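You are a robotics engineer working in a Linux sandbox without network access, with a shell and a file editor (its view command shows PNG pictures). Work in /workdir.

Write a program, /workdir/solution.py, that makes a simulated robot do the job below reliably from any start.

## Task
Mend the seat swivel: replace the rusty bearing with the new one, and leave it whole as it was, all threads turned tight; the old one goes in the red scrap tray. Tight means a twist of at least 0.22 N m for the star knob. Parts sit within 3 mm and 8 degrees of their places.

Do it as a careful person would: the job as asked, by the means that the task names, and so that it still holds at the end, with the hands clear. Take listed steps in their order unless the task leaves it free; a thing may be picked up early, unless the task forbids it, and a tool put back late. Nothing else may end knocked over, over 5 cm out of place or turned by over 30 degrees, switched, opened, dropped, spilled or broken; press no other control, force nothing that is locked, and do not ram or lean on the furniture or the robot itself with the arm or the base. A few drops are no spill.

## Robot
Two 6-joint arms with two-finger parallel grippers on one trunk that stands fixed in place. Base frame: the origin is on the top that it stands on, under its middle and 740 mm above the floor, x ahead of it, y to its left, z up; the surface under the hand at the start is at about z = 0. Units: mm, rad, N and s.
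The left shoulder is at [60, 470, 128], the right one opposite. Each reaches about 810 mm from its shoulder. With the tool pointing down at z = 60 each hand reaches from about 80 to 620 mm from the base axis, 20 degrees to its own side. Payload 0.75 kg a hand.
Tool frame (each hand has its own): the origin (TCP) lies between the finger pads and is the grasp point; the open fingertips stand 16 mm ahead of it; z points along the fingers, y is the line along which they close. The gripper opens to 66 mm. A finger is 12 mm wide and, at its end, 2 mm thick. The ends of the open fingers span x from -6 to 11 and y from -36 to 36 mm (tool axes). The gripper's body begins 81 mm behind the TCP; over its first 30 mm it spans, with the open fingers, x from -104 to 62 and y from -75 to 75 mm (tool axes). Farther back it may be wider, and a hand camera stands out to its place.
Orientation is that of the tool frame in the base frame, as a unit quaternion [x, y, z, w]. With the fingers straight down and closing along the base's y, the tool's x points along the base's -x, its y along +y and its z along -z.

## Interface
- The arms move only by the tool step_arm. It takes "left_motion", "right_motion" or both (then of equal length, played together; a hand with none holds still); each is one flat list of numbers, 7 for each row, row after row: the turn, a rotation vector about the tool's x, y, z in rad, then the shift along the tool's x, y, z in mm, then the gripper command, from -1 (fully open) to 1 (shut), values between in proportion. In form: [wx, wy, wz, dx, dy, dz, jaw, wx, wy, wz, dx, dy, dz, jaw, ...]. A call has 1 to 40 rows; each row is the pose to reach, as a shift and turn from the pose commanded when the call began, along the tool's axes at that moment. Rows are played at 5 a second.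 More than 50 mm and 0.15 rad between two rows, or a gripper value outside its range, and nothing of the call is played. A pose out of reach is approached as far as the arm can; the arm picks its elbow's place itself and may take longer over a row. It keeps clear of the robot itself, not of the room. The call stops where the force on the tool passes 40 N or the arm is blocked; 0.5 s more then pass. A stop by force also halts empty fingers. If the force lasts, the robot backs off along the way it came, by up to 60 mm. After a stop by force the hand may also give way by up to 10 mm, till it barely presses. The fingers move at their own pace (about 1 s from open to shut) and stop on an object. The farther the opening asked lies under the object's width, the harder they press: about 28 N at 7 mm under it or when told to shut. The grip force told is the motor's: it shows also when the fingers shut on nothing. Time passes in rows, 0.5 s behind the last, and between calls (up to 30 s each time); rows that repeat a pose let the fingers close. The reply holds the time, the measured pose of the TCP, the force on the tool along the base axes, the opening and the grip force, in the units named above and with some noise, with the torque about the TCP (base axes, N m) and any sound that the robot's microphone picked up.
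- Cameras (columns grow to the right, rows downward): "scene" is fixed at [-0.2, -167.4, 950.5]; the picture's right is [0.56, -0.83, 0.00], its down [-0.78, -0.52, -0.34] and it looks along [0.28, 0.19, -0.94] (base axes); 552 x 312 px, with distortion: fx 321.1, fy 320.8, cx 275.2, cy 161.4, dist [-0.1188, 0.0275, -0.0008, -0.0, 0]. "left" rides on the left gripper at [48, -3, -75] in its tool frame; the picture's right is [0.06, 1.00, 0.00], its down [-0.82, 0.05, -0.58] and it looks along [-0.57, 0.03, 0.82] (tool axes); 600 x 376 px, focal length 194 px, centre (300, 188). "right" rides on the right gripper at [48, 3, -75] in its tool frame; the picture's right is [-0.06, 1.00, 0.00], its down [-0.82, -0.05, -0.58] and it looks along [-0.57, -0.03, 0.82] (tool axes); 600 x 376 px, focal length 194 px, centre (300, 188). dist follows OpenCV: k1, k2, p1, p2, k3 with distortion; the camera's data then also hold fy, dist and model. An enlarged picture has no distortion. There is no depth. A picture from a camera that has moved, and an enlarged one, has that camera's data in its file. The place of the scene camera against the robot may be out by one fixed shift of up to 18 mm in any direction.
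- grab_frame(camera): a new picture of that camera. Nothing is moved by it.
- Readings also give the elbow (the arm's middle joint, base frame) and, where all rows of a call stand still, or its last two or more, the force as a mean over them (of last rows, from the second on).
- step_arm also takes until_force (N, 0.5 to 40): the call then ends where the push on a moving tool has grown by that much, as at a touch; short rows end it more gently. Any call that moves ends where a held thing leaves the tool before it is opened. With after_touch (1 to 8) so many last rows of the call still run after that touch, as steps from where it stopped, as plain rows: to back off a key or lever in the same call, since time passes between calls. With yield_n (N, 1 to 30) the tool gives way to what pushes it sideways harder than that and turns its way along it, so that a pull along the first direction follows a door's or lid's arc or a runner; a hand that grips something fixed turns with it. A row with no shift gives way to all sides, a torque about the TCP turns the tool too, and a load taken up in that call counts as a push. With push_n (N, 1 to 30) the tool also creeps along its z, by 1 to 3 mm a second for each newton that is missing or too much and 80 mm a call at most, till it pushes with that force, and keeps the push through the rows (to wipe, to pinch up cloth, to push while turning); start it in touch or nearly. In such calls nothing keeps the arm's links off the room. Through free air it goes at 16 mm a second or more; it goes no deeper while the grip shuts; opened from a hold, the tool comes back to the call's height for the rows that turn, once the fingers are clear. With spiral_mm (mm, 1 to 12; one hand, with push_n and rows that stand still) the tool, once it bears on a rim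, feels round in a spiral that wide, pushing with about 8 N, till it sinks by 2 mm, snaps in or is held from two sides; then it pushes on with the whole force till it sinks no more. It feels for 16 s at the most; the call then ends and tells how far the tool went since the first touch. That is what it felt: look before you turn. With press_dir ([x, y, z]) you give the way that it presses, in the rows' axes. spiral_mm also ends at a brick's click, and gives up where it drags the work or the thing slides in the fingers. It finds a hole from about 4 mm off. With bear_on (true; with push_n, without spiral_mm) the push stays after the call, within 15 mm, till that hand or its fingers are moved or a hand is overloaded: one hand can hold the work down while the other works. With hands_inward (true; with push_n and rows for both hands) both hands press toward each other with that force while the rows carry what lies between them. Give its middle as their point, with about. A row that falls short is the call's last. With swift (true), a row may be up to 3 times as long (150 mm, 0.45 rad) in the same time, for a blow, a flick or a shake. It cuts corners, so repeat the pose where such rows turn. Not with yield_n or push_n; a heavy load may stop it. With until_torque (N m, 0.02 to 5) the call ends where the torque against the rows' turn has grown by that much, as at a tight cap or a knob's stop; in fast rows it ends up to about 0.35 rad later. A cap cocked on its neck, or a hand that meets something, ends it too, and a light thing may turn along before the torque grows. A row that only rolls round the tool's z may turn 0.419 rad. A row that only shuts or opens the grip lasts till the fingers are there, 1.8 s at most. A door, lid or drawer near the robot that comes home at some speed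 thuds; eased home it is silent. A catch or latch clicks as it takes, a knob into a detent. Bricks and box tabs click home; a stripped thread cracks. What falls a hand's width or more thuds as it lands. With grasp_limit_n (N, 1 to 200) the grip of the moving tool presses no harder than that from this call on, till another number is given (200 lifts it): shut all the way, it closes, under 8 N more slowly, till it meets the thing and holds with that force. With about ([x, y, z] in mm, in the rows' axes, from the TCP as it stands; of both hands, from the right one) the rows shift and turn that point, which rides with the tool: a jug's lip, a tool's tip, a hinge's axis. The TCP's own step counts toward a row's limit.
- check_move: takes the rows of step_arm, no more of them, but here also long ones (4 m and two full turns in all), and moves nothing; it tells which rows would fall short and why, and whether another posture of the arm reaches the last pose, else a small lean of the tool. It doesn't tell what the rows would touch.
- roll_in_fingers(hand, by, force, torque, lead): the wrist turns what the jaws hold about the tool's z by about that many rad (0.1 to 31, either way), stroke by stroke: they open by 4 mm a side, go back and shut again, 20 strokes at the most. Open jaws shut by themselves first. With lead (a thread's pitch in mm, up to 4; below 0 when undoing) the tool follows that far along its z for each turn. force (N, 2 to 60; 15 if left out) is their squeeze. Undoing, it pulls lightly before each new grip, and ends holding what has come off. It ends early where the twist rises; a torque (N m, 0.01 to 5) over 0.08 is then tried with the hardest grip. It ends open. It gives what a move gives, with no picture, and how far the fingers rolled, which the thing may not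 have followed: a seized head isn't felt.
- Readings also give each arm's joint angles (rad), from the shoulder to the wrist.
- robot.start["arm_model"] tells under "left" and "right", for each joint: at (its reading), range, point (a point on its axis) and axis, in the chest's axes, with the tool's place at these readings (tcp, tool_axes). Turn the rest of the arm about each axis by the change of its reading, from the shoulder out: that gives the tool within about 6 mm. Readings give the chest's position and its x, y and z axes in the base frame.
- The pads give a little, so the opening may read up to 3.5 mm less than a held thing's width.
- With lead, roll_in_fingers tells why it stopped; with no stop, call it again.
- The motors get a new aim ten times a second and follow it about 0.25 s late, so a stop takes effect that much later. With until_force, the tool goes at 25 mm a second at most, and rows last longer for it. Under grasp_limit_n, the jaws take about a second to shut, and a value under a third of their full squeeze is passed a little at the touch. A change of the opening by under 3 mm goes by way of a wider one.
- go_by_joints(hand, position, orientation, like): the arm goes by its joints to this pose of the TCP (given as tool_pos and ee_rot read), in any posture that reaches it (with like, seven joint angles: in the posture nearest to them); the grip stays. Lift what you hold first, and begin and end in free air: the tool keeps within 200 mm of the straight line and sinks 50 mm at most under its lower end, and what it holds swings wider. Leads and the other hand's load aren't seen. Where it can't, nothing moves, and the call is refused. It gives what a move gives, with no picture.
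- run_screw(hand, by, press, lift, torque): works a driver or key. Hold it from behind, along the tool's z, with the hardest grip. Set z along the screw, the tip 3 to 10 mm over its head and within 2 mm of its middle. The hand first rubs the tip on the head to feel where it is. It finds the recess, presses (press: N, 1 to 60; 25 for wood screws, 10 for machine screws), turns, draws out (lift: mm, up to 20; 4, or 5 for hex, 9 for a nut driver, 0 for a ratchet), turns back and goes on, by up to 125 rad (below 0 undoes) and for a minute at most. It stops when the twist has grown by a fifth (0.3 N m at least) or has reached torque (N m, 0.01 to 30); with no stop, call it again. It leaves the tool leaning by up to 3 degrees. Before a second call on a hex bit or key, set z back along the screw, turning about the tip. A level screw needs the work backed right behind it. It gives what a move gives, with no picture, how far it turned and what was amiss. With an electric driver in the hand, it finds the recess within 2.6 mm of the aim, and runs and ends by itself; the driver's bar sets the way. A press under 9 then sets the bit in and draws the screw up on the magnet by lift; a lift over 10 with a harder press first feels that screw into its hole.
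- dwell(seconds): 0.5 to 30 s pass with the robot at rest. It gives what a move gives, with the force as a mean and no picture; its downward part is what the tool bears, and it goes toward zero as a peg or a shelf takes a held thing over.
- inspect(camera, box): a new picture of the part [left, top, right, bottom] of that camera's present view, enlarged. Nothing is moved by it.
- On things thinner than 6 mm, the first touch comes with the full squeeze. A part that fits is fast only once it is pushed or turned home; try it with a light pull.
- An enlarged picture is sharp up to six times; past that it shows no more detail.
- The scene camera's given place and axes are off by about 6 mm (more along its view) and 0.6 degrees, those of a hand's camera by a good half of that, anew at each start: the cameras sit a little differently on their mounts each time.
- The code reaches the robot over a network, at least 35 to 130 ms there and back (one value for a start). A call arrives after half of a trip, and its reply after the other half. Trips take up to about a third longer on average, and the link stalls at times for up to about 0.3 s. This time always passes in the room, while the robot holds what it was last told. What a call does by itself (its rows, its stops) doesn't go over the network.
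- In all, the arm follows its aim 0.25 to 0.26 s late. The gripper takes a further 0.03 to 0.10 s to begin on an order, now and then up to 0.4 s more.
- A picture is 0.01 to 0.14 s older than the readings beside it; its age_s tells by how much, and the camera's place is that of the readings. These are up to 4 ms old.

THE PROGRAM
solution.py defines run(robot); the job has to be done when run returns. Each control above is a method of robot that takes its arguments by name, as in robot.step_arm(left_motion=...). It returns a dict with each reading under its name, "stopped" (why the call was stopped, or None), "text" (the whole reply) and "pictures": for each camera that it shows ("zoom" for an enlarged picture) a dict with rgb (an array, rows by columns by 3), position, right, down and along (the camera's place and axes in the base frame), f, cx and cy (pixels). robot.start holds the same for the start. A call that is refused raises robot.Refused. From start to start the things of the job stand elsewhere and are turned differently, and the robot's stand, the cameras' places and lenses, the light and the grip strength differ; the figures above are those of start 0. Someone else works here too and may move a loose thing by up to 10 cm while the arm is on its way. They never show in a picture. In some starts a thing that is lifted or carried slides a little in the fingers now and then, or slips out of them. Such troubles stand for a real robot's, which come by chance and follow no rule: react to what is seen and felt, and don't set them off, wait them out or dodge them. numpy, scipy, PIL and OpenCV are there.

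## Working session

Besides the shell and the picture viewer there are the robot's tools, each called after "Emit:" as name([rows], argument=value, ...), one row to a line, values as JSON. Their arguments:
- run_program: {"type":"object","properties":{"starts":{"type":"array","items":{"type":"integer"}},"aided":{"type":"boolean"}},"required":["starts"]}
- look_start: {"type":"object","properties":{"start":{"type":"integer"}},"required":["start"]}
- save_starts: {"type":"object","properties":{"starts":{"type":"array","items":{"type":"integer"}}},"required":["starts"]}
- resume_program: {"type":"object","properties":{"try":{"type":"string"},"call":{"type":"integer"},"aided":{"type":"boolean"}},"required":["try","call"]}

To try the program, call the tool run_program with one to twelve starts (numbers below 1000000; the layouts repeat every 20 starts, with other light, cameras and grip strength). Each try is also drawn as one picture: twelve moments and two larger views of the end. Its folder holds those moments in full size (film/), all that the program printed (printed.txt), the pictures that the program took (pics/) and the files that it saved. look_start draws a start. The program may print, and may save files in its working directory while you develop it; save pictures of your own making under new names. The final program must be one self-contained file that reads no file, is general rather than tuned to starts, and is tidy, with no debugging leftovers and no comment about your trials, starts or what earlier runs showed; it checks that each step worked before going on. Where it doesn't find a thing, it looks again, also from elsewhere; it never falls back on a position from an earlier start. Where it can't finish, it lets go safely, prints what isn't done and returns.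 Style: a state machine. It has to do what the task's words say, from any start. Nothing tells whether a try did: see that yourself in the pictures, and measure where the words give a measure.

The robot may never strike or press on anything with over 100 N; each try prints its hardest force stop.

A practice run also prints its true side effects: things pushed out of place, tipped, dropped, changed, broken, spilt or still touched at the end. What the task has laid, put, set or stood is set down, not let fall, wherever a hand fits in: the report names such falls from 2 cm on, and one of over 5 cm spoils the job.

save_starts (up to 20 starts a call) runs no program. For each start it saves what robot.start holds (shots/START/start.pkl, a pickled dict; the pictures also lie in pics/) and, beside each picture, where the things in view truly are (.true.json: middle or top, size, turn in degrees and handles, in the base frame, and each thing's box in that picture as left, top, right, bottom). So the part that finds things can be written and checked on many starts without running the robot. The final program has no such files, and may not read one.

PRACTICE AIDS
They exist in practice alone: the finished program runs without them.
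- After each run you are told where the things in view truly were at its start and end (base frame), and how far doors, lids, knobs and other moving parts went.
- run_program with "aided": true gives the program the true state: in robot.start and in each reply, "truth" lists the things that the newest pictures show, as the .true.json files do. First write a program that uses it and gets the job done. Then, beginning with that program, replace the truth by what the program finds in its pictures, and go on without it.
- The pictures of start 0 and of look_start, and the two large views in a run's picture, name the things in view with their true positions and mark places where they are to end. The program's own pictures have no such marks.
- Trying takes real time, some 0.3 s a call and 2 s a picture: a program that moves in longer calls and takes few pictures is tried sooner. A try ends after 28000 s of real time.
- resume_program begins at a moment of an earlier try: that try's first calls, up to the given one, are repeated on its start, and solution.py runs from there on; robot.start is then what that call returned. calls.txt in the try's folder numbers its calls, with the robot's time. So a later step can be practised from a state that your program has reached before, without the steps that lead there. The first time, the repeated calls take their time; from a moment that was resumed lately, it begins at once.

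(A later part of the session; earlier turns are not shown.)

```bash
cd /workdir; cat src/a_geom.py src/b_fit.py
```

```text
"""Mend the seat swivel: swap its rusty bearing for the new one.

The star knob, the collar and the spider come off the post and wait on the table, the rusty bearing goes into the scrap
tray, the new one takes its place, and the rest go back in order; last the knob is turned tight.

Things are found by fitting their outlines to the hand cameras' pictures. The swivel's stand is the mark by which the
arms' readings are corrected. The steps are the states of the state machine `Job`. Units are mm, rad, N and N m.
"""

from copy import copy
from itertools import product

import cv2
import numpy as np
from scipy.linalg import block_diag
from scipy.spatial import cKDTree
from scipy.spatial.transform import Rotation

# ---------------------------------------------------------------- geometry

DOWN = np.diag([-1.0, 1.0, -1.0])
UP = np.array([0.0, 0.0, 1.0])


def rot(vector):
    return Rotation.from_rotvec(vector).as_matrix()


def rotvec(matrix):
    return Rotation.from_matrix(matrix[:3, :3]).as_rotvec()


def rot_z(angle):
    return rot([0.0, 0.0, angle])


def pose(rotation=None, place=(0.0, 0.0, 0.0)):
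    out = np.eye(4)
    if rotation is not None:
        out[:3, :3] = rotation
    out[:3, 3] = place
    return out


def shift(x=0.0, y=0.0, z=0.0):
    return pose(None, (x, y, z))


def inv(frame):
    return pose(frame[:3, :3].T, -frame[:3, :3].T @ frame[:3, 3])


def apply(frame, points):
    return np.asarray(points, float) @ frame[:3, :3].T + frame[:3, 3]


def unit(vector):
    return vector / np.maximum(np.linalg.norm(vector, axis=-1, keepdims=True), 1e-9)


def wrap(angle, period=2 * np.pi):
    return (angle + period / 2) % period - period / 2


def yaw_of(frame):
    return np.arctan2(frame[1, 0], frame[0, 0])


def slant_of(frame):
    return np.arccos(np.clip(frame[2, 2], -1.0, 1.0))


def level(frame):
    return pose(rot_z(yaw_of(frame)), frame[:3, 3])


def ring(radius, z, count=48, centre=(0.0, 0.0)):
    turn = np.arange(count) * 2 * np.pi / count
    return np.c_[centre[0] + radius * np.cos(turn), centre[1] + radius * np.sin(turn), np.full(count, float(z))]


def drum(radius, low, high):
    return np.r_[ring(radius, low), ring(radius, high)]


def block(xs, ys, zs, round_off=0.0):
    """Points whose convex hull is a box with rounded edges."""
    inset = np.array([round_off, -round_off])
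    corners = np.array([[x, y, z] for x in xs + inset for y in ys + inset for z in zs + inset])
    if not round_off:
        return corners
    steps = (-1.0, -0.414, 0.0, 0.414, 1.0)
    ways = unit(np.array([[x, y, z] for x in steps for y in steps for z in steps if max(abs(x), abs(y), abs(z)) == 1]))
    middle = corners.mean(0)
    return np.concatenate([c + round_off * ways[(ways * (c - middle) >= 0).all(1)] for c in corners])


def star(points, count, first=0.0):
    return [points @ rot_z(first + 2 * np.pi * k / count).T for k in range(count)]


# ---------------------------------------------------------------- pictures and edge fitting

class Picture:
    """A hand camera's picture, with the camera's pose as the arm reads it."""

    def __init__(self, data):
        self.rgb = cv2.GaussianBlur(np.asarray(data["rgb"], np.float32), (0, 0), 0.7)
        self.height, self.width = self.rgb.shape[:2]
        self.f = float(data["f"])
        self.centre = np.array([data["cx"], data["cy"]], float) - 0.5
        axes = np.array([data["right"], data["down"], data["along"]], float).T
        self.read = pose(Rotation.from_matrix(axes).as_matrix(), data["position"])
        self.white, self.camera, self.hand = np.ones(3, np.float32), self.read, []

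    def project(self, points):
        return self.centre + self.f * points[..., :2] / np.maximum(points[..., 2:], 5.0)

    def rays(self, pixels):
        flat = (np.asarray(pixels, float) - self.centre) / self.f
        return np.concatenate([flat, np.ones(flat.shape[:-1] + (1,))], -1)

    def sample(self, pixels, image=None):
        pixels = np.asarray(pixels, np.float32)
        return cv2.remap(self.rgb if image is None else image, pixels[..., 0], pixels[..., 1],
                         cv2.INTER_LINEAR, borderMode=cv2.BORDER_REPLICATE)

    def inside(self, pixels, margin=3):
        return ((pixels >= margin) & (pixels < [self.width - margin, self.height - margin])).all(-1)

    def mask(self, bodies, grow=0):
        """Pixels that convex bodies, given in the camera's frame, cover."""
        out = np.zeros((self.height, self.width), np.uint8)
        for body in bodies:
            if body[:, 2].max() > 5.0:
                flat = np.clip(self.project(body), -8000, 8000)
                cv2.fillConvexPoly(out, cv2.convexHull(np.round(flat).astype(np.int32)), 1)
        if grow >= 1:
            out = (cv2.distanceTransform(1 - out, cv2.DIST_L2, 3) <= grow).astype(np.uint8)
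        return out

    def covered(self, pixels, mask):
        cols = np.clip(np.round(pixels[..., 0]).astype(int), 0, self.width - 1)
        rows = np.clip(np.round(pixels[..., 1]).astype(int), 0, self.height - 1)
        return mask[rows, cols] > 0


class Edge:
    """An outline of a model: the silhouette of a convex body, or a rim (a closed line that is seen whole).

    Going outward across it the colour `channel` falls (with no channel, the colour merely changes) by about
    `contrast` or more. It is not looked for where one of the bodies `hidden_by` lies in the same line of sight.
    """

    def __init__(self, points, channel=None, contrast=6.0, hidden_by=(), within=None, side=0, where=None, pure=False):
        self.points, self.channel, self.contrast = points, channel, contrast
        self.hidden_by, self.within, self.side, self.where, self.pure = hidden_by, within, side, where, pure

    def trace(self, picture, frame, spacing):
        """Points along the outline in the camera's frame, and their outward normals in the picture."""
        points = apply(frame, self.points)
        if points[:, 2].min() < 10.0:
            return np.zeros((0, 3)), np.zeros((0, 2))
        flat = picture.project(points)
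        order = cv2.convexHull(flat.astype(np.float32), returnPoints=False)[:, 0]
        order = np.r_[order, order[0]]
        runs = np.diff(flat[order], axis=0)
        length = np.r_[0.0, np.cumsum(np.linalg.norm(runs, axis=1) + 1e-6)]
        count = int(np.clip(length[-1] / spacing, 16, 600))
        at = (np.arange(count) + 0.5) * length[-1] / count
        k = np.searchsorted(length, at) - 1
        share = ((at - length[k]) / (length[k + 1] - length[k]))[:, None]
        traced = points[order[k]] * (1 - share) + points[order[k + 1]] * share
        normals = unit(np.c_[runs[k, 1], -runs[k, 0]])
        pixels = picture.project(traced)
        normals *= np.sign(((pixels - flat.mean(0)) * normals).sum(1))[:, None]
        keep = picture.inside(pixels)
        if len(self.hidden_by):
            hiding = picture.mask([apply(frame, body) for body in self.hidden_by])
            keep &= ~picture.covered(pixels + 2.5 * normals, hiding)
        if self.within is not None:
            keep &= picture.covered(pixels + 4 * normals, picture.mask([apply(frame, self.within)]))
        if self.where is not None:
            keep &= self.where(apply(inv(frame), traced))
        if self.side:
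            upward = picture.project(traced + frame[:3, 2]) - pixels
            keep &= self.side * (unit(upward) * normals).sum(1) > 0.1
        return traced[keep], normals[keep]

    def response(self, picture, pixels, normals, reach):
        """How strong an edge lies at each whole pixel step along the normals, in units of the contrast."""
        steps = np.arange(-reach - 3, reach + 4)
        line = pixels[:, None] + steps[None, :, None] * normals[:, None]
        across = 1.5 * np.c_[-normals[:, 1], normals[:, 0]][:, None]
        colour = sum(picture.sample(line + k * across) for k in (-1, 0, 1)) / 3 * picture.white
        fall = colour[:, 2:-4] - colour[:, 4:-2]
        if self.channel is None:
            strength = np.linalg.norm(fall, axis=2) / np.sqrt(3)
        else:
            strength = np.maximum(fall @ np.asarray(self.channel, np.float32), 0.0)
        allowed = picture.inside(line[:, 3:-3], 2)
        if self.pure:
            level = colour @ np.asarray(self.channel, np.float32)
            allowed &= level[:, 6:] < 0.3 * level[:, :-6]
        return strength / self.contrast, allowed


class Fit:
    """A fitted pose: how much of the outline was found, and the covariance of its turn and shift."""

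    def __init__(self, frame, found=0, sought=0, covariance=None):
        self.frame, self.found, self.sought = frame, found, sought
        self.share = found / max(sought, 1)
        self.covariance = np.eye(6) * 1e6 if covariance is None else covariance

    def merit(self):
        return self.found - 0.3 * (self.sought - self.found)


def nudge(frame, step):
    """The frame after a turn about its own origin and a shift, both along its own axes."""
    return frame @ pose(rot(step[:3]), step[3:])


def edge_peaks(picture, edges, frame, blind, reach, spacing):
    """For points along the outlines: how they move with the pose, and the likeliest edges near each."""
    rows = []
    _PIX.clear()  # dev
    for edge in edges:
        points, normals = edge.trace(picture, frame, spacing)
        pixels = picture.project(points)
        if blind is not None:
            seen = ~picture.covered(pixels, blind)
            points, normals, pixels = points[seen], normals[seen], pixels[seen]
        if not len(points):
            continue
        strength, allowed = edge.response(picture, pixels, normals, reach)
        before, here, after = strength[:, :-2], strength[:, 1:-1], strength[:, 2:]
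        peak = (here > before) & (here >= after) & (here > 0.4) & allowed[:, 1:-1]
        offset = np.arange(-reach + 1, reach) + 0.5 * (after - before) / np.maximum(2 * here - before - after, 1e-6)
        offset, worth = np.where(peak, offset, 0.0), np.where(peak, here / (here + 1.0), 0.0)
        if blind is not None:
            worth *= ~picture.covered(pixels[:, None] + offset[..., None] * normals[:, None], blind)
        pull = np.c_[normals, -(normals * points[:, :2]).sum(1) / points[:, 2]] * (picture.f / points[:, 2:])
        pull = pull @ frame[:3, :3]
        rows.append((np.c_[np.cross(apply(inv(frame), points), pull), pull], offset, worth))
        _PIX.append(pixels)  # dev
    return [np.concatenate(column) for column in zip(*rows)] if rows else None


def fit_pose(picture, edges, guess, doubt, blind=None, reach=12, spacing=5.0, start=None):
    """Pull a model's outlines onto the picture's edges.

    `guess` is the model's pose in the camera's frame and `doubt` how far off it may be: three turns (rad) and three
    shifts (mm) along its own axes. The search begins `reach` pixels wide and narrows down.
    """
    frame = guess if start is None else start
    belief = np.diag(1.0 / np.square(doubt))
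    width = float(reach)
    for last in (False,) * 4 + (True,):
        peaks = edge_peaks(picture, edges, frame, blind, int(max(width, 4)) + 2, spacing)
        if peaks is None:
            return Fit(frame)
        slopes, offsets, worth = peaks
        strayed = np.r_[rotvec(inv(guess) @ frame), (inv(guess) @ frame)[:3, 3]]
        step = np.zeros(6)
        for _ in range(4):
            sigma = max(width / 2, 0.9)
            miss = offsets - (slopes @ step)[:, None]
            liking = worth ** 3 * np.exp(-0.5 * (miss / sigma) ** 2)
            best = np.arange(len(miss)), liking.argmax(1)
            weight = liking[best] / (liking[best] + 0.05) / (1 + (miss[best] / sigma) ** 2) / (3 * sigma ** 2)
            normal = slopes.T @ (slopes * weight[:, None]) + belief
            step = np.linalg.solve(normal, slopes.T @ (weight * offsets[best]) - belief @ strayed)
            width *= (1.8 / max(reach, 1.8)) ** (1 / 13)
        frame = nudge(frame, step)
        if last:
            hit = (np.abs(miss[best]) < 1.3) & (worth[best] > 0)
            return marked(Fit(frame, int(hit.sum()), len(hit), np.linalg.inv(normal)), hit)  # dev
            return Fit(frame, int(hit.sum()), len(hit), np.linalg.inv(normal))


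def grid(*spans):
    """All steps (three turns, three shifts) made of the given values; a number stands for itself alone."""
    axes = [np.atleast_1d(values).astype(float) for values in spans]
    return np.stack(np.meshgrid(*axes, indexing="ij"), -1).reshape(-1, 6)


def span(extent, step):
    return np.linspace(-extent, extent, 2 * int(np.ceil(extent / step)) + 1)


def search(picture, edges, guess, steps, blind=None, blur=2.0, keep=3):
    """The few poses, out of the guess nudged by each step, whose outlines agree best with the picture."""
    soft = cv2.GaussianBlur(picture.rgb, (0, 0), blur / 2) * picture.white
    turns = guess[:3, :3] @ Rotation.from_rotvec(steps[:, :3]).as_matrix()
    places = apply(guess, steps[:, 3:])
    score = np.zeros(len(steps))
    for edge in edges:
        points, normals = edge.trace(picture, guess, 3.0 * blur)
        if not len(points):
            continue
        local = apply(inv(guess), points).astype(np.float32)
        image = soft if edge.channel is None else soft @ np.asarray(edge.channel, np.float32)
        for k in range(0, len(steps), 4000):
            some = slice(k, k + 4000)
            pixels = picture.project(local @ turns[some].transpose(0, 2, 1) + places[some, None])
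            fall = picture.sample(pixels - blur * normals, image) - picture.sample(pixels + blur * normals, image)
            strength = (np.linalg.norm(fall, axis=2) / np.sqrt(3) if edge.channel is None else fall) / edge.contrast
            worth = strength / (np.abs(strength) + 2.0)
            unseen = ~picture.inside(pixels)
            if blind is not None:
                unseen |= picture.covered(pixels, blind)
            score[some] += np.where(unseen, 0.15, worth).sum(1)
    corners = apply(guess, np.concatenate([edge.points[::max(1, len(edge.points) // 8)] for edge in edges]))
    chosen, outlines = [], []
    for k in np.argsort(-score)[:60]:
        frame = nudge(guess, steps[k])
        outline = picture.project(apply(frame @ inv(guess), corners))
        if all(np.abs(outline - other).max() > 3 * blur for other in outlines):
            chosen.append(frame)
            outlines.append(outline)
        if len(chosen) == keep:
            break
    return chosen


def locate(picture, edges, guess, doubt, steps, blind=None, blur=2.0, keep=3, spacing=4.0):
    """Search coarsely, refine the best few poses and return the one with the most outline found."""
    fits = [fit_pose(picture, edges, guess, doubt, blind, int(2 * blur + 2), spacing, start)
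            for start in search(picture, edges, guess, steps, blind, blur, keep)]
    return max(fits, key=Fit.merit)
```

```bash
cd /workdir; cat src/c_models.py src/d_arm.py
```

```text
# ---------------------------------------------------------------- shapes of the things (mm, origin under their axis)

GREENER = np.array([-0.7, 1.0, -0.3])
REDDER = np.array([1.0, -0.6, -0.4])
DARKER = np.full(3, -1 / 3)
SHANK_TOP = 101.0
POST_TOP = 121.0
THREAD_START = 117.7
ARM_TOP = 84.0
TRAY_FLOOR = 4.0

PLATE = block([-60, 60], [-75, 75], [1.8, 19.0], 2.6)
PLATE_TOP = block([-58, 58], [-73, 73], [18.9, 19.0])
FOOT = block([-44.9, 44.9], [-44.9, 44.9], [19.0, 25.0], 3.0)
PEDESTAL = drum(22.2, 25, 56)
RIBS = star(np.array([[x, y, z] for x, z in ((20, 25), (43, 25), (20, 50)) for y in (-3, 3)], float), 4)
BOLTS = star(np.r_[ring(5.8, 29, 6), ring(5.8, 25, 6)] + [34, 34, 0], 4)
SHANK = np.r_[drum(7.03, 56, SHANK_TOP - 1), ring(6.03, SHANK_TOP)]
SHANK_END = drum(7.03, SHANK_TOP - 3, SHANK_TOP)
STUD = np.r_[drum(3.95, SHANK_TOP, POST_TOP - 1.5), ring(3.05, POST_TOP)]
KNOB_UNDERSIDE = [ring(8.8, 0), ring(4.0, 0)]
TRUNK = np.r_[drum(52, 25, 50), ring(46, 66), ring(32, 100), ring(18, 135), ring(18, 170)]
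PADS = shift(2.5, 0.0, 10.0)
HAND_CORNERS = np.array([[9.0, 0, 16], [-6, 0, 16], [63, 0, -68], [-104, 0, -81]])


def finger_bodies(opening):
    one = np.array([[8.9, 0, 16], [-0.8, 0, 16], [8.9, 2, 16], [-0.8, 2, 16],
                    [19.4, 5.7, -40], [-21.2, 5.7, -40], [19.4, 29.5, -40], [-21.2, 29.5, -40]]) + [0, opening / 2, 0]
    return [one, one * [1, -1, 1]]


def finger_roots(opening):
    one = block([-24, 17], [6, 75], [-56, -22]) + [0, opening / 2, 0]
    return [one, one * [1, -1, 1]]


def finger_edges(opening):
    return [Edge(body, DARKER, 8, where=lambda points: points[:, 2] > -12) for body in finger_bodies(opening)]


def hand_room(points, opening):
    """About how far (mm) the nearest of some points, given in the tool's frame, keeps from the hand."""
    x, y, height = points[:, 0], np.abs(points[:, 1]), 16.0 - points[:, 2]
    fingers = np.max([-height, y - np.minimum(opening / 2 + 2 + 0.8 * height, 78), x - 9 - 0.25 * height,
                      -1 - 0.4 * height - x], axis=0)
    body = np.max([np.where(x > 20, 70, 92) - height, y - 78, x - 70, -108 - x], axis=0)
    return min(fingers.min(), body.min())


def skin(body):
    """Points all round a convex body, at its top and half way up."""
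    corners = cv2.convexHull(body[:, :2].astype(np.float32))[:, 0]
    line = np.concatenate([np.linspace(a, b, int(np.linalg.norm(b - a) / 6) + 1, endpoint=False)
                           for a, b in zip(corners, np.roll(corners, -1, 0))])
    return np.concatenate([np.c_[line, np.full(len(line), z)] for z in (body[:, 2].max(), body[:, 2].mean())])


STAND_POINTS = np.concatenate([skin(body) for body in [PLATE, FOOT, PEDESTAL, SHANK, STUD] + BOLTS])
BENCH_SIDES = skin(block([-600, 260], [-480, 395], [0, 85]))[::3]
LEAFLET = np.array([[168 + 0.7 * z, y, z] for y in range(-255, 256, 15) for z in range(0, 181, 15)])
SURROUNDINGS = np.r_[BENCH_SIDES, LEAFLET]


class Thing:
    """A loose thing: its colour and shape, and its pose when it was last seen.

    `tints` bounds the logarithms of its red over green and of its green over blue. A picture must show the share
    `proof` of its outlines.
    """

    def __init__(self, name, tints, shape, proof=0.78):
        self.name, self.tints, self.proof = name, np.array(tints), proof
        self.frame, self.tip, self.fallen = None, 0.0, False
        self.take_shape(*shape)

    def take_shape(self, bodies, holes, edges, level, period):
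        """`level` is the height of the outline that it is known by from above, and `period` the turn after which it
        looks the same (0 if it is round)."""
        self.bodies, self.holes, self.edges, self.level, self.period = bodies, holes, edges, level, period
        self.points = np.concatenate([skin(body) for body in bodies] + bodies)
        self.radius = np.linalg.norm(self.points[:, :2], axis=1).max()
        self.height = self.points[:, 2].max()

    def move_to(self, frame):
        """Note that it is at this pose; of the turns that look alike, at the one nearest to its last."""
        turn = 0.0 if self.frame is None else yaw_of(inv(frame) @ self.frame)
        self.frame = frame @ pose(rot_z(turn - wrap(turn, self.period) if self.period else turn))

    def forms(self):
        """The thing in each way that it may lie."""
        return [self]

    def plan(self, yaw, cell):
        """Its shape from above, as a mask with rows along x."""
        half = int(self.radius / cell) + 4
        out = np.zeros((2 * half + 1, 2 * half + 1), np.uint8)
        for shapes, value in ((self.bodies, 255), (self.holes, 0)):
            for shape in shapes:
                corners = np.round(16 * ((shape @ rot_z(yaw).T)[:, 1::-1] / cell + half)).astype(np.int32)
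                cv2.fillConvexPoly(out, cv2.convexHull(corners), value, cv2.LINE_AA, 4)
        return out.astype(np.float32)

    def has_colour(self, colours):
        colours = np.maximum(colours, 4.0)
        tint = np.log(colours[..., :2] / colours[..., 1:])
        return ((tint > self.tints[:, 0]) & (tint < self.tints[:, 1])).all(-1)


class Part(Thing):
    """A part of the swivel. It belongs on the post at the height `seat`, and is a close fit from `entry` down.

    The fingers pinch it `pinch` above its underside, where it is `width` wide, leaning by one of `leans` to gain
    reach; `load` is about its weight (kg). Once it has fallen it may lie tipped by one of the angles in `falls`; it is
    then pinched at its point `waist`, and put down at the lesser angle that `falls` gives for it.
    """

    def __init__(self, name, tints, shape, seat, entry, pinch, width, load,
                 leans=(0.14, 0.25, 0.36), falls=(), waist=None):
        super().__init__(name, tints, shape)
        self.seat, self.entry, self.pinch, self.width, self.load = seat, entry, pinch, width, load
        self.leans, self.falls, self.waist = leans, dict(falls), waist
        self.upright = shape, pinch, leans, self.proof
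        self.next_tip, self.righting = 0.0, np.eye(4)

    def forms(self):
        return [copy(self).lie(tip) for tip in [0.0] + list(self.falls) * self.fallen]

    def placed(self, tip):
        """The upright part's pose when it lies tipped like this, with its waist over the origin."""
        turn, points = rot([0.0, tip, 0.0]), np.concatenate(self.upright[0][0])
        return pose(turn, (-(turn @ self.waist)[0] if tip else 0.0, 0.0, -(points @ turn[2]).min()))

    def lie(self, tip):
        """Take the shape and grip that it has when tipped like this, and work out the swing that rights it a step."""
        shape, self.pinch, self.leans, self.proof = self.upright
        self.tip, self.next_tip = tip, self.falls.get(tip, 0.0)
        if tip:
            placed, swing = self.placed(tip), tip - self.next_tip
            bodies = [apply(placed, body) for body in shape[0]]
            rims = [Edge(apply(placed, rim), None, 4) for rim in KNOB_UNDERSIDE if tip == np.pi]
            shape = bodies, [], silhouette(bodies) + rims, 20.0, 2 * np.pi if shape[-1] else np.pi
            self.pinch, self.proof = max(apply(placed, self.waist)[2], 12.0), 0.7
            self.leans = 0.0, 0.2, -0.2, 0.4, -0.4, 0.555 * swing, -0.445 * swing
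            self.righting = placed @ inv(self.placed(self.next_tip))
        self.take_shape(*shape)
        return self


def silhouette(bodies):
    return [Edge(body, None, 5, [other for other in bodies if other is not body]) for body in bodies]


def make_knob():
    """The star knob. After a fall it may lie on its hub and two lobes, on two lobes alone, or upside down."""
    quarter = np.linspace(0, np.pi / 2, 4)
    lobe = []
    for z, way in ((13.97, -1), (22.52, 1)):
        for slope in quarter:
            radius, height = 2.27 + 1.53 * np.cos(slope), z + way * 1.53 * np.sin(slope)
            lobe += [[16.84 + radius * np.cos(turn), 1.19 + radius * np.sin(turn), height] for turn in quarter]
            lobe.append([0.0, 2.28 + radius, height])
    bodies = star(np.r_[lobe, np.multiply(lobe, [1, -1, 1])], 5, np.pi) + [drum(8.8, 0, 15)]
    return Part("star knob", ((-0.35, 0.15), (-0.4, 0.15)), (bodies, [], silhouette(bodies), 20.0, 2 * np.pi / 5),
                seat=109.5, entry=POST_TOP, pinch=13.0, width=39.5, load=0.05,
                leans=(0.0,), falls={0.96: 0.0, np.pi / 2: 0.96, np.pi: np.pi / 2}, waist=(-4.0, 0.0, 17.0))


def make_disc(name, tints, width, height, bore, **handling):
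    """A disc with a bore. After a fall it may stand on its edge; put down at a slant, it settles flat."""
    body, hole = drum(width / 2, 0, height), ring(bore, height)
    edges = [Edge(ring(width / 2, height, 96), None, 4), Edge(hole, None, 4), Edge(body, None, 4, side=-1)]
    return Part(name, tints, ([body], [hole], edges, height, 0.0), width=width,
                falls={np.pi / 2: 0.85}, waist=(0.0, 0.0, height / 2), **handling)


def make_bearing(name, tints):
    return make_disc(name, tints, 52.0, 16.0, 7.6, seat=56.0, entry=SHANK_TOP, pinch=10.0, load=0.3)


def make_collar():
    tints = ((-0.25, 0.6), (0.3, 3.0))
    return make_disc("brass collar", tints, 30.0, 9.0, 4.53, seat=SHANK_TOP, entry=POST_TOP, pinch=7.8, load=0.05)


def make_spider():
    hub, bore = drum(20, 0, 28), ring(7.57, 28)
    arms = star(block([10, 85], [-10.95, 10.95], [2, 11.93], 0.5), 4, np.pi / 4)
    holes = star(ring(3.57, 11.93, 24, (73, 0)), 4, np.pi / 4)
    edges = [Edge(ring(20, 28, 96), None, 3), Edge(bore, None, 3)]
    edges += [Edge(line, None, 4, [hub]) for line in arms + holes]
    return Part("spider", ((0.06, 0.5), (-0.15, 0.35)), ([hub] + arms, [bore] + holes, edges, 12.0, np.pi / 2),
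                seat=72.0, entry=SHANK_TOP, pinch=20.0, width=40.0, load=0.4)


def make_tray():
    body = block([-65, 65], [-55, 55], [0, 30], 3.0)
    return Thing("scrap tray", ((0.5, 3.0), (-0.4, 0.36)), ([body], [], [Edge(body, REDDER, 12)], 25.0, np.pi), 0.66)


def stand_edges(on_post):
    """The outlines of the stand, less what the bodies on its post hide."""
    above = [PEDESTAL, SHANK, STUD] + RIBS + on_post
    top = max(body[:, 2].max() for body in on_post + [PEDESTAL])
    edges = [Edge(PLATE, GREENER, 5, above + BOLTS + [FOOT], pure=True),
             Edge(FOOT, -GREENER, 5, above + BOLTS, within=PLATE_TOP)]
    edges += [Edge(bolt[:6], -DARKER, 6, above) for bolt in BOLTS]
    if top < SHANK_TOP - 10:
        edges.append(Edge(SHANK, None, 5, [STUD], where=lambda points: points[:, 2] > top + 5))
    if top < POST_TOP - 5:
        edges.append(Edge(STUD, None, 5, where=lambda points: points[:, 2] > max(top, SHANK_TOP) + 4))
    return edges


# ---------------------------------------------------------------- the arms

class Trouble(Exception):
    """A step did not work out."""


class Chain:
    """The kinematics of one arm, in the base frame."""

    def __init__(self, model, chest):
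        self.used = [k for k, axis in enumerate(model["axis"]) if np.linalg.norm(axis) > 0.5]
        self.zero = np.array(model["at"], float)[self.used]
        self.limits = np.array(model["range"], float)[self.used]
        self.points = np.array(model["point"], float)[self.used] + chest
        self.axes = unit(np.array(model["axis"], float)[self.used])
        self.tool = pose(Rotation.from_matrix(np.array(model["tool_axes"]).T).as_matrix(), np.add(model["tcp"], chest))
        self.shoulder = self.points[1]
        self.bones = np.linalg.norm(self.points[2] - self.points[1]) + np.linalg.norm(self.points[4] - self.points[2])
        self.hand = np.linalg.norm(self.tool[:3, 3] - self.points[4])

    def forward(self, joints):
        """The tool's pose, how each joint turns and shifts it, and where the joints are."""
        frame, axes, points = np.eye(4), [], []
        for axis, point, turn in zip(self.axes, self.points, Rotation.from_rotvec(
                self.axes * (joints - self.zero)[:, None]).as_matrix()):
            axes.append(frame[:3, :3] @ axis)
            points.append(apply(frame, point))
            frame = frame @ pose(turn, point - turn @ point)
        tool = frame @ self.tool
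        axes, points = np.array(axes), np.array(points)
        return tool, np.c_[axes, np.cross(axes, tool[:3, 3] - points)].T, points

    def inverse(self, target, joints):
        """Joint angles for a pose, found from the given ones."""
        scale = np.repeat([200.0, 1.0], 3)
        for _ in range(40):
            tool, slopes, _ = self.forward(joints)
            miss = difference(target, tool) * scale
            if np.linalg.norm(miss) < 0.01:
                break
            slopes = slopes * scale[:, None]
            step = np.linalg.solve(slopes.T @ slopes + 10.0 * np.eye(6), slopes.T @ miss)
            joints = joints + step * min(1.0, 0.4 / np.abs(step).max())
            joints = np.clip(joints, self.limits[:, 0] + 0.05, self.limits[:, 1] - 0.05)
            joints[2] = max(joints[2], 0.3)
        return joints

    def wrist(self, target):
        """Where the wrist is from the shoulder, for this pose."""
        return target[:3, 3] - self.hand * target[:3, 2] - self.shoulder

    def slack(self, target):
        """How much farther (mm) the arm could stretch than it must for this pose."""
        return self.bones - np.linalg.norm(self.wrist(target))

    def unstretched(self, target, spare):
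        """The pose, leant outward if need be to leave that much slack: a straight elbow makes the readings unsteady."""
        lever = self.hand * np.cross(target[:3, 2], unit(self.wrist(target)))
        lean = np.clip((spare - self.slack(target)) / np.linalg.norm(lever), 0.0, 0.25)
        return displaced(target, np.r_[lean * unit(lever), 0.0, 0.0, 0.0])


def difference(frame, other):
    """The turn and shift, along the base's axes, that take `other` to `frame`."""
    return np.r_[rotvec(frame[:3, :3] @ other[:3, :3].T), frame[:3, 3] - other[:3, 3]]


def displaced(frame, step):
    return pose(rot(step[:3]) @ frame[:3, :3], frame[:3, 3] + step[3:])


class ReadingError:
    """How far the tool truly is from where the motors tell, learnt from sightings of the stand.

    It is a Gaussian process: joint offsets and sag explain the bulk, a part that fades with distance the rest.
    The stand may slide a little whenever it is handled, so each such time begins a new epoch.
    """

    def __init__(self, chain):
        self.chain = chain
        self.epoch = 0.0
        self.sightings, self.errors, self.noises = [], [], []
        self.gram = self.weights = None

    def describe(self, joints, load):
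        tool, slopes, points = self.chain.forward(joints)
        levers = np.cross(tool[:3, 3] - points, UP)
        sag = slopes * (slopes[:3].T * levers).sum(1) / 500.0
        swivel = np.r_[UP, np.cross(UP, tool[:3, 3] - [350.0, 0.0, 0.0])]
        slide = np.c_[swivel * 0.01, np.eye(6)[:, 3:5]]
        mount = block_diag(tool[:3, :3] * 0.005, tool[:3, :3] * 0.3)
        causes = np.c_[slopes * [0.02, 0.02, 0.03, 0.05, 0.05, 0.05], sag * 0.015, sag * 0.02 * load, mount,
                       swivel * 0.04, np.eye(6)[:, 3:] * 12.0]
        return causes, slide, np.r_[tool[:3, 3] / 120.0, tool[:3, :3].ravel() / 1.2], self.epoch

    @staticmethod
    def kernel(these, those):
        (causes, slides, places, epochs), (causes2, slides2, places2, epochs2) = zip(*these), zip(*those)
        gap = np.square(np.array(places)[:, None] - np.array(places2)[None]).sum(2)
        rest = np.kron(np.exp(-0.5 * gap), np.diag(np.repeat([0.004, 1.2], 3) ** 2))
        drift = np.kron(np.minimum.outer(epochs, epochs2), np.ones((6, 6)))
        return np.concatenate(causes) @ np.concatenate(causes2).T + rest + drift * (
            np.concatenate(slides) @ np.concatenate(slides2).T)

    def learn(self, joints, load, error, noise):
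        self.sightings.append(self.describe(joints, load))
        self.errors.append(error)
        self.noises.append(noise + np.diag(np.repeat([0.0008, 0.12], 3) ** 2))
        self.gram = self.kernel(self.sightings, self.sightings) + block_diag(*self.noises)
        self.weights = np.linalg.solve(self.gram, np.concatenate(self.errors))

    def predict(self, joints, load):
        if self.weights is None:
            return np.zeros(6)
        return self.kernel([self.describe(joints, load)], self.sightings) @ self.weights

    def doubt(self, joints, load):
        """How uncertain (mm) the tool's place is, sideways."""
        here = [self.describe(joints, load)]
        known = self.kernel(here, self.sightings)
        return np.sqrt(np.diag(self.kernel(here, here) - known @ np.linalg.solve(self.gram, known.T))[3:5].sum())


def lean_of(tool):
    return np.arccos(np.clip(-tool[2, 2], -1.0, 1.0))


def lifted(frame, height):
    return shift(z=height) @ frame


class Arm:
    """One arm with its gripper and camera. Poses given to it and told by it are true ones, not readings."""

    def __init__(self, robot, side):
        self.robot, self.side, self.sign = robot, side, 1 if side == "left" else -1
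        self.chain = Chain(robot.start["arm_model"][side], np.array(robot.start["chest position"], float))
        self.error = ReadingError(self.chain)
        self.note(robot.start)
        self.command = self.read
        self.jaw, self.spare = -1.0, 0.0
        self.load, self.carried = 0.0, []
        self.parked = False
        self.view = Picture(robot.start["pictures"][side])
        self.mount = inv(self.read) @ self.view.read
        self.white = table_white(self.view)

    def note(self, reply):
        side = self.side
        self.read = pose(Rotation.from_quat(reply[side + "_ee_rot"]).as_matrix(), reply[side + "_tool_pos"])
        self.joints = np.array(reply[side + "_joint angles"], float)[self.chain.used]
        self.force = np.array(reply[side + "_contact_force"], float)
        self.torque = np.array(reply[side + "_wrist_torque"], float)
        self.opening = float(reply[side + "_grip_width"])

    @property
    def tool(self):
        return displaced(self.read, self.error.predict(self.joints, self.load))

    @property
    def push(self):
        """The upward force on the tool, as the elbow alone feels it: the shoulder's friction would drown it."""
        slopes = self.chain.forward(self.joints)[1][:, 2]
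        return slopes @ np.r_[1000 * self.torque, self.force] / slopes[5]

    @property
    def rolled(self):
        """How far the wrist is rolled clockwise from the middle of its range."""
        return self.joints[5] * np.sign(self.chain.axes[5] @ self.chain.tool[:3, 2])

    @property
    def twist(self):
        """The torque against a clockwise roll."""
        return -self.torque @ self.read[:3, 2]

    def hang(self):
        """How far the hand, or what it carries, reaches below the TCP."""
        return -(np.concatenate([HAND_CORNERS] + self.carried) @ self.tool[2, :3]).min()

    def heading(self, place):
        """The direction from the shoulder to a place."""
        out = np.asarray(place, float) - self.chain.shoulder
        return np.arctan2(out[1], out[0])

    def turn_of(self, tool):
        """How far a pose of the tool is turned from the arm's own direction."""
        return wrap(yaw_of(tool) + np.pi - self.heading(tool[:3, 3]))

    def pointing(self, place, turn=0.0, lean=0.0, back=(0.0, 0.0, 0.0)):
        """The tool's pose with its point `back` at the place: fingers down, turned, then leaning outward."""
        rotation = rot_z(self.heading(place) + turn) @ rot([0, -lean, 0]) @ DOWN
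        return pose(rotation, place - rotation @ back)

    def reading_for(self, target):
        """What the motors will tell when the tool is truly at the target, or as near to it as the elbow allows."""
        reading, joints = displaced(target, -self.error.predict(self.joints, self.load)), self.joints
        for _ in range(2):
            joints = self.chain.inverse(reading, joints)
            reading = displaced(target, -self.error.predict(joints, self.load))
        return self.chain.unstretched(reading, np.interp(target[2, 3], (140.0, 160.0), (7.0, 15.0)))

    def slack(self, target):
        return self.chain.slack(target) + self.spare

    def toward(self, target, gain=1.0):
        """The command that takes the tool on to the target, keeping what has been made up for the joints' lag."""
        return displaced(self.command, gain * difference(self.reading_for(target), self.read))

    def motion(self, commands):
        """Poses as the rows of a call."""
        rows = []
        for command in commands:
            relative = inv(self.command) @ command
            rows += [*rotvec(relative), *relative[:3, 3], self.jaw]
        return {self.side + "_motion": [float(value) for value in rows]}

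    def clears_trunk(self, target):
        """Whether the hand can come down on the target and keep a little way off the robot's own body."""
        out = target[:3, 3] * [1, 1, 0]
        if np.linalg.norm(out) > 160:
            return True
        commands = [self.reading_for(shift(*(height * UP - 6 * unit(out))) @ target) for height in (150, 0)]
        return "robot's body" not in self.robot.check_move(**self.motion(commands))["text"]

    def play(self, commands, **options):
        """Play poses as rows; True if the torque asked for in the options has ended them."""
        reply = self.robot.step_arm(**self.motion(commands), **options)
        self.note(reply)
        self.parked = False
        self.command = self.read if reply["stopped"] or "out of reach" in reply["text"] else commands[-1]
        if reply["stopped"] and not ("until_torque" in options and "torque" in reply["stopped"]):
            raise Trouble("the arm was stopped")
        return bool(reply["stopped"])

    def glide(self, command, pace=30.0):
        """Send the command along a straight line, easing in and out; an elbow that is nearly straight bends slowly."""
        origin, way = self.command, difference(command, self.command)
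        slacks = self.chain.slack(origin), self.chain.slack(command)
        bend = abs(slacks[0] - slacks[1]) / np.interp(min(slacks), (5.0, 15.0, 40.0), (2.5, 9.0, 30.0))
        count = max(np.linalg.norm(way[3:]) / pace, np.linalg.norm(way[:3]) / 0.125, bend)
        if count <= 2:
            shares = np.arange(1, max(int(np.ceil(count)), 1) + 1)
        else:
            shares = np.cumsum(np.r_[0.5, np.ones(int(np.ceil(count)) - 1), 0.5])
        commands = [displaced(origin, way * share / shares[-1]) for share in shares] + [command]
        for first in range(0, len(commands), 20):
            self.play(commands[first:first + 20])

    def go(self, target, pace=30.0):
        self.glide(self.reading_for(target), pace)

    def rise(self, z, pace=12.0):
        """Go straight up until the TCP is at this height."""
        for _ in range(3):
            if self.tool[2, 3] < z - 2:
                self.glide(self.toward(lifted(self.tool, z - self.tool[2, 3] + 2)), pace)

    def settle(self, target, across=0.6, height=2.0, lift=10.0, tries=8):
        """Come down on the target again and again, making up the miss, so that friction always acts the same way.
        The hand may sag when it moves sideways, so it does that well above the target."""
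        tolerance = np.array([0.014, 0.014, 0.03, across, across, height])
        for attempt in range(tries):
            miss = np.abs(difference(self.reading_for(target), self.read))
            if (miss[:5] > [0.07, 0.07, 0.07, 4.0, 4.0]).any():
                self.glide(self.toward(lifted(target, SAG)), 12.0)
            if self.tool[2, 3] > target[2, 3] + 15:
                self.glide(self.toward(lifted(target, lift)), 12.0)
            goal = self.toward(target, 0.8 if attempt else 1.0)
            self.play([lifted(goal, lift * share) for share in (1, 1, 0.6, 0.3, 0.1, 0, 0)])
            miss = np.abs(difference(self.reading_for(target), self.read)) / tolerance
            if miss.max() < 1 + 0.08 * attempt:
                break
        say('settle', attempt + 1, np.degrees(difference(self.tool, target)[:3]), difference(self.tool, target)[3:], 'push', round(self.push, 1))  # dev
        if miss.max() > 5:
            raise Trouble("the hand does not get to its place")

    def lower(self, line, expected, lowest, steer_to=-np.inf):
        """Go down along the vertical through the pose `line` till the tool bears on something; True if it does.

        Heights are the TCP's. The steps are short near the heights `expected`. Below `steer_to` the tool is no
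        longer steered, but left to follow what guides it.
        """
        heights, forces = [self.tool[2, 3]], [self.force[2]]
        while heights[-1] > lowest and len(heights) < 40:
            tool, z = self.tool, heights[-1]
            step = np.clip(min(z - height - 3 if z > height - 5 else np.inf for height in expected), 3.0, 8.0)
            aim = lifted(line, z - line[2, 3]) if z > steer_to else tool
            self.glide(self.toward(lifted(displaced(tool, 0.6 * difference(aim, tool)), -step)), 4.0)
            heights.append(self.tool[2, 3])
            forces.append(self.force[2])
            pressing = forces[-1] - np.clip(np.percentile(forces, 30), -1.0, 3.5)
            say('  lower', round(self.tool[2, 3] - expected[-1], 1), (self.tool - line)[:2, 3], 'push', round(self.push, 1), round(pressing, 1), self.force)  # dev
            if pressing > 9 or pressing > 3.5 and len(heights) > 2 and heights[-3] - heights[-1] < 1.2:
                return True
        return False

    def ease(self):
        """Take the push off what the tool bears on."""
        self.glide(lifted(self.command, 4.0))
        say('  eased', round(self.push, 1), self.force, round(self.tool[2, 3], 1))  # dev

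    def roll(self, angle, step=0.4, sink=0.0, **options):
        """Turn the wrist about the tool's axis, sinking along it on the way; True if a torque has ended that."""
        count = max(int(np.ceil(abs(angle) / step)), 1)
        shares = np.arange(1, count + 1) / count
        commands = [self.command @ pose(rot_z(angle * share), (0, 0, sink * share)) for share in shares]
        most = min(int(2.9 / step), 40)
        return any(self.play(commands[first:first + most], **options) for first in range(0, count, most))

    def set_jaw(self, opening):
        jaw = float(np.clip(1.0 - opening / 33.0, -1.0, 1.0))
        if jaw != self.jaw:
            self.jaw = jaw
            self.play([self.command] * 2)

    def look(self, points=None, margin=12, load=True):
        """A picture, enlarged around the given points if there are any. It knows the camera's true pose, and what the
        fingers and (with `load`) the thing in them hide."""
        if points is None:
            data = self.robot.grab_frame(camera=self.side)["pictures"][self.side]
        else:
            pixels = self.view.project(apply(inv(self.tool @ self.mount), points))
            size = np.array([self.view.width, self.view.height], float)
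            low, high = np.clip(pixels.min(0) - margin, 0, size), np.clip(pixels.max(0) + margin, 0, size)
            half = size / 2 * np.clip(((high - low) / size).max(), 0.2, 1.0)
            middle = np.clip((low + high) / 2, half, size - half)
            box = [int(round(value)) for value in (*(middle - half), *(middle + half))]
            data = self.robot.inspect(camera=self.side, box=box)["pictures"]["zoom"]
        picture = Picture(data)
        picture.white, picture.camera = self.white, self.tool @ self.mount
        bodies = finger_bodies(self.opening) + finger_roots(self.opening) + self.carried * load
        picture.hand = [apply(inv(self.mount), body) for body in bodies]
        return picture

    def calibrate(self, proof):
        """Find how the camera sits on the hand, from the open fingertips; True if that share of their outline shows."""
        tips = np.concatenate(finger_bodies(self.opening))
        picture = self.look(apply(self.tool, tips[tips[:, 2] > 0]), 40)
        steps, doubt = grid(0, 0, 0, span(13, 1), span(11, 1), span(14, 2)), [0.003] * 3 + [8] * 3
        fit = locate(picture, finger_edges(self.opening), inv(self.mount), doubt, steps, blur=3.5, spacing=3)
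        show('fingers', picture, fit, inv(fit.frame)[:3, 3] - self.mount[:3, 3])  # dev
        if fit.share > proof:
            self.mount = inv(fit.frame)
        return fit.share > proof

    def learn(self, fit, stand, trust=0.15):
        """Take in a sighting of the stand, and note how much more reach the readings leave to spare than it seems."""
        tool = stand @ inv(fit.frame) @ inv(self.mount)
        lever = np.eye(6)
        lever[3:, :3] = np.cross(np.eye(3), tool[:3, 3] - stand[:3, 3]).T
        slopes = lever @ block_diag(stand[:3, :3], stand[:3, :3])
        before = self.tool  # dev
        noise = trust * slopes @ fit.covariance @ slopes.T
        self.error.learn(self.joints, self.load, difference(tool, self.read), noise)
        self.spare = self.chain.slack(self.read) - self.chain.slack(self.tool)
        say('sight', self.side, 'innov', np.degrees(difference(tool, before)[:3]), difference(tool, before)[3:], 'left', difference(tool, self.tool)[3:], 'J6', round(self.rolled, 2))  # dev


def table_white(picture):
    """Gains that make the table, which fills most of the upper part of the picture, a neutral light grey."""
    colours = picture.rgb[:picture.height // 3:2, picture.width // 5:-picture.width // 5:2].reshape(-1, 3)
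    light = colours[(colours.min(1) > np.percentile(colours.min(1), 35))]
    return (180.0 / np.median(light, axis=0)).astype(np.float32)
```

```bash
cd /workdir; cat src/e_see.py
```

```text
# ---------------------------------------------------------------- finding things

TABLE = np.array([[0.0, -480.0], [590.0, 480.0]])
CELL = 1.5


def blobs(mask, least):
    _, labels, stats, _ = cv2.connectedComponentsWithStats(mask.astype(np.uint8))
    return [labels == k for k in np.argsort(-stats[:, 4]) if k and stats[k, 4] >= least]


def on_plane(picture, pixels, z):
    """Where the rays through the pixels meet the level plane at that height."""
    rays = picture.rays(pixels) @ picture.camera[:3, :3].T
    eye = picture.camera[:3, 3]
    return eye + rays * (z - eye[2]) / np.minimum(rays[..., 2:], -0.05)


def find_stand(picture):
    """The stand's pose in the camera's frame, searched for in the whole picture. A mere corner of it won't do."""
    green = cv2.GaussianBlur((picture.rgb * picture.white) @ GREENER.astype(np.float32), (0, 0), 1) > 9
    joined = cv2.morphologyEx(green.astype(np.uint8), cv2.MORPH_CLOSE, np.ones((25, 25), np.uint8))
    blind = picture.mask(picture.hand, 4)
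    edges = stand_edges([drum(26, 56, 133)])
    best = Fit(np.eye(4))
    for region in blobs(joined, 200)[:5]:
        spots = on_plane(picture, np.argwhere(region & green)[:, ::-1], 15.0)
        middle = (np.percentile(spots, 2, axis=0) + np.percentile(spots, 98, axis=0)) / 2
        if not (150 < middle[0] < 520 and abs(middle[1]) < 330):
            continue
        for yaw in np.arange(-6, 6) * np.pi / 12:
            guess = inv(picture.camera) @ pose(rot_z(yaw), (middle[0], middle[1], 0.0))
            steps = grid(0, 0, [-0.09, 0, 0.09], span(36, 4), span(36, 4), [-15, 0, 15])
            fit = locate(picture, edges, guess, [0.06, 0.06, 0.3, 60, 60, 25], steps, blind, 2.5, keep=1, spacing=3)
            whole = picture.inside(picture.project(apply(fit.frame, PLATE))).mean() > 0.7
            if whole and fit.found > best.found and fit.share > 0.45:
                best = fit
    return best


def from_above(picture, z):
    """The table as a map with rows along x, true for what lies at the height z, and which cells of it were seen."""
    xs, ys = np.meshgrid(*[np.arange(low, high, CELL) for low, high in TABLE.T], indexing="ij")
    points = apply(inv(picture.camera), np.stack([xs, ys, np.full(xs.shape, z)], -1))
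    pixels = picture.project(points)
    seen = picture.inside(pixels) & (points[..., 2] > 20) & ~picture.covered(pixels, picture.mask(picture.hand, 4))
    return picture.sample(pixels) * picture.white, seen


def grain(image, contrast):
    """The direction of the edges in each cell, as a vector at twice their angle that is as long as they are clear."""
    soft = cv2.GaussianBlur(np.atleast_3d(image).astype(np.float32), (0, 0), 0.7)
    down, along = (np.atleast_3d(slope) for slope in np.gradient(soft, axis=(0, 1)))
    strength = (down ** 2 + along ** 2).mean(2) + contrast ** 2
    return np.dstack([(down ** 2 - along ** 2).mean(2) / strength, (2 * down * along).mean(2) / strength])


def candidates(picture, thing, ground, most, likeness=0.2):
    """The likeliest poses of a thing that lies at the height `ground`, by its shape from above and its colour."""
    image, seen = from_above(picture, ground + thing.level)
    edges = cv2.GaussianBlur(grain(image, 2.5) * seen[..., None], (0, 0), 0.5 + thing.radius / 50)
    coloured = (thing.has_colour(image) & seen).astype(np.float32)
    yaws = np.arange(0.0, thing.period, 8.0 / thing.radius) if thing.period else [0.0]
    scores = []
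    for yaw in yaws:
        plan = thing.plan(yaw, CELL)
        outline = grain(plan, 60.0)
        agreed = sum(cv2.filter2D(edges[..., k], -1, outline[..., k], borderType=cv2.BORDER_CONSTANT) for k in (0, 1))
        cover = cv2.filter2D(coloured, -1, plan / plan.sum(), borderType=cv2.BORDER_CONSTANT)
        scores.append(agreed / np.linalg.norm(outline, axis=2).sum() * np.clip(2 * cover, 0, 1))
    best, turn = np.max(scores, 0), np.argmax(scores, 0)
    found = []
    while len(found) < most and best.max() > likeness:
        cell = np.unravel_index(best.argmax(), best.shape)
        found.append(pose(rot_z(yaws[turn[cell]]), (*(TABLE[0] + CELL * np.array(cell)), ground)))
        cv2.circle(best, (int(cell[1]), int(cell[0])), int(thing.radius / CELL), 0.0, -1)
    return found


def match(picture, thing, guess, reach, turn=0.1, tilt=0.015, hidden_by=(), depth=None):
    """The thing's fit, with its true pose, if the picture shows it within `reach` mm and `turn` rad of the guess.
    `depth` is how far off its height may be, if that is known better."""
    frame, depth = inv(picture.camera) @ guess, depth or reach
    blind = picture.mask(picture.hand + [apply(inv(picture.camera), body) for body in hidden_by], 3)
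    distance = max(np.linalg.norm(frame[:3, 3]), 50.0)
    step = max(3.5 * distance / picture.f, reach / 9)
    blur = step * picture.f / distance
    turn_step = 1.5 * step / thing.radius
    steps = grid(0, 0, span(turn_step, turn_step) if thing.period else 0, span(reach, step), span(reach, step),
                 span(depth, 0.8 * distance * turn_step))
    steps[:, 3:] = steps[:, 3:] * [1, 1, 0] + steps[:, 5:] * unit(inv(frame)[:3, 3])
    doubt = [tilt, tilt, 0.3 if thing.period else 1e-4, reach + 2, reach + 2, depth + 2]
    turns = span(turn, 3 * turn_step) if thing.period and turn > 1.5 * turn_step else [0.0]
    fit = max((locate(picture, thing.edges, frame @ pose(rot_z(angle)), doubt, steps, blind, blur, keep=2)
               for angle in turns), key=Fit.merit)
    shown = picture.mask([apply(fit.frame, body) for body in thing.bodies]) > blind
    colour = np.median(picture.rgb[shown], axis=0) * picture.white if shown.any() else np.ones(3)  # dev
    show(thing.name + (f' tip{thing.tip:.1f}' if thing.tip else ''), picture, fit, 'z', round((picture.camera @ fit.frame)[2, 3], 1), 'tint', np.log(np.maximum(colour[:2], 4) / np.maximum(colour[1:], 4)), 'off', (inv(frame) @ fit.frame)[:3, 3], np.degrees(rotvec(inv(frame) @ fit.frame)))  # dev
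    coloured = thing.has_colour(picture.rgb[shown] * picture.white).sum() > 0.3 * shown.sum()
    if fit.share > thing.proof and fit.found > 40 and coloured:
        return Fit(picture.camera @ fit.frame, fit.found, fit.sought)
    return None


def match_leaning(picture, part, guess):
    """The best fit of a part that rests on the table and leans on something, in the line of sight to a level guess.
    It must show its face: seen edge on, it would fit any two straight lines."""
    eye, middle, fits = picture.camera[:3, 3], apply(guess, part.level * UP), []
    for slant in np.r_[ring(0.3, 0, 6), ring(0.6, 0, 10), ring(0.9, 0, 12)]:
        turn = rot(slant) @ guess[:3, :3]
        z = part.level * turn[2, 2] - (part.points @ turn[2]).min()
        place = eye + (middle - eye) * (z - eye[2]) / (middle[2] - eye[2]) - part.level * turn[:, 2]
        fits.append(match(picture, part, pose(turn, place), 12, 0.15, 0.2, depth=20))
    fits = [fit for fit in fits if fit and fit.frame[:3, 2] @ unit(eye - fit.frame[:3, 3]) > 0.35]
    return max((fit for fit in fits if slant_of(fit.frame) < 1.1), key=Fit.merit, default=None)


def amid(picture, thing, other):
    """Whether the picture shows the colour of the other thing all round a thing."""
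    pixels = picture.project(apply(inv(picture.camera), thing.frame[:3, 3] + ring(thing.radius + 6, 10)))
    seen = picture.inside(pixels) & ~picture.covered(pixels, picture.mask(picture.hand, 4))
    return other.has_colour(picture.sample(pixels[None])[0] * picture.white)[seen].sum() > 0.7 * max(seen.sum(), 24)


def match_stand(picture, guess, on_post, proof):
    """The fit of the stand near its guessed pose, or None. The search widens till nearly all its outline is found."""
    frame, blind, edges = inv(picture.camera) @ guess, picture.mask(picture.hand, 5), stand_edges(on_post)
    best, doubt = Fit(frame), [0.04] * 3 + [30.0] * 3
    tilted = [(24, 8.0, tilt) for tilt in 0.05 * np.r_[np.eye(2), -np.eye(2)]]
    for reach, blur, tilt in [(6, 3.0, (0, 0)), (36, 8.0, (0, 0))] + tilted:
        steps = grid(*tilt, span(reach / 400, 0.03), span(reach, blur / 2), span(reach, blur / 2), span(reach, 12))
        fit = locate(picture, edges, frame, doubt, steps, blind, blur)
        best = max(best, fit, fit_pose(picture, edges, frame, doubt, blind, 20, 4.0, fit.frame), key=Fit.merit)
        if best.share > 0.93:
            break
    show("stand", picture, best)  # dev
    return best if best.share > proof and best.found > 50 else None
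```

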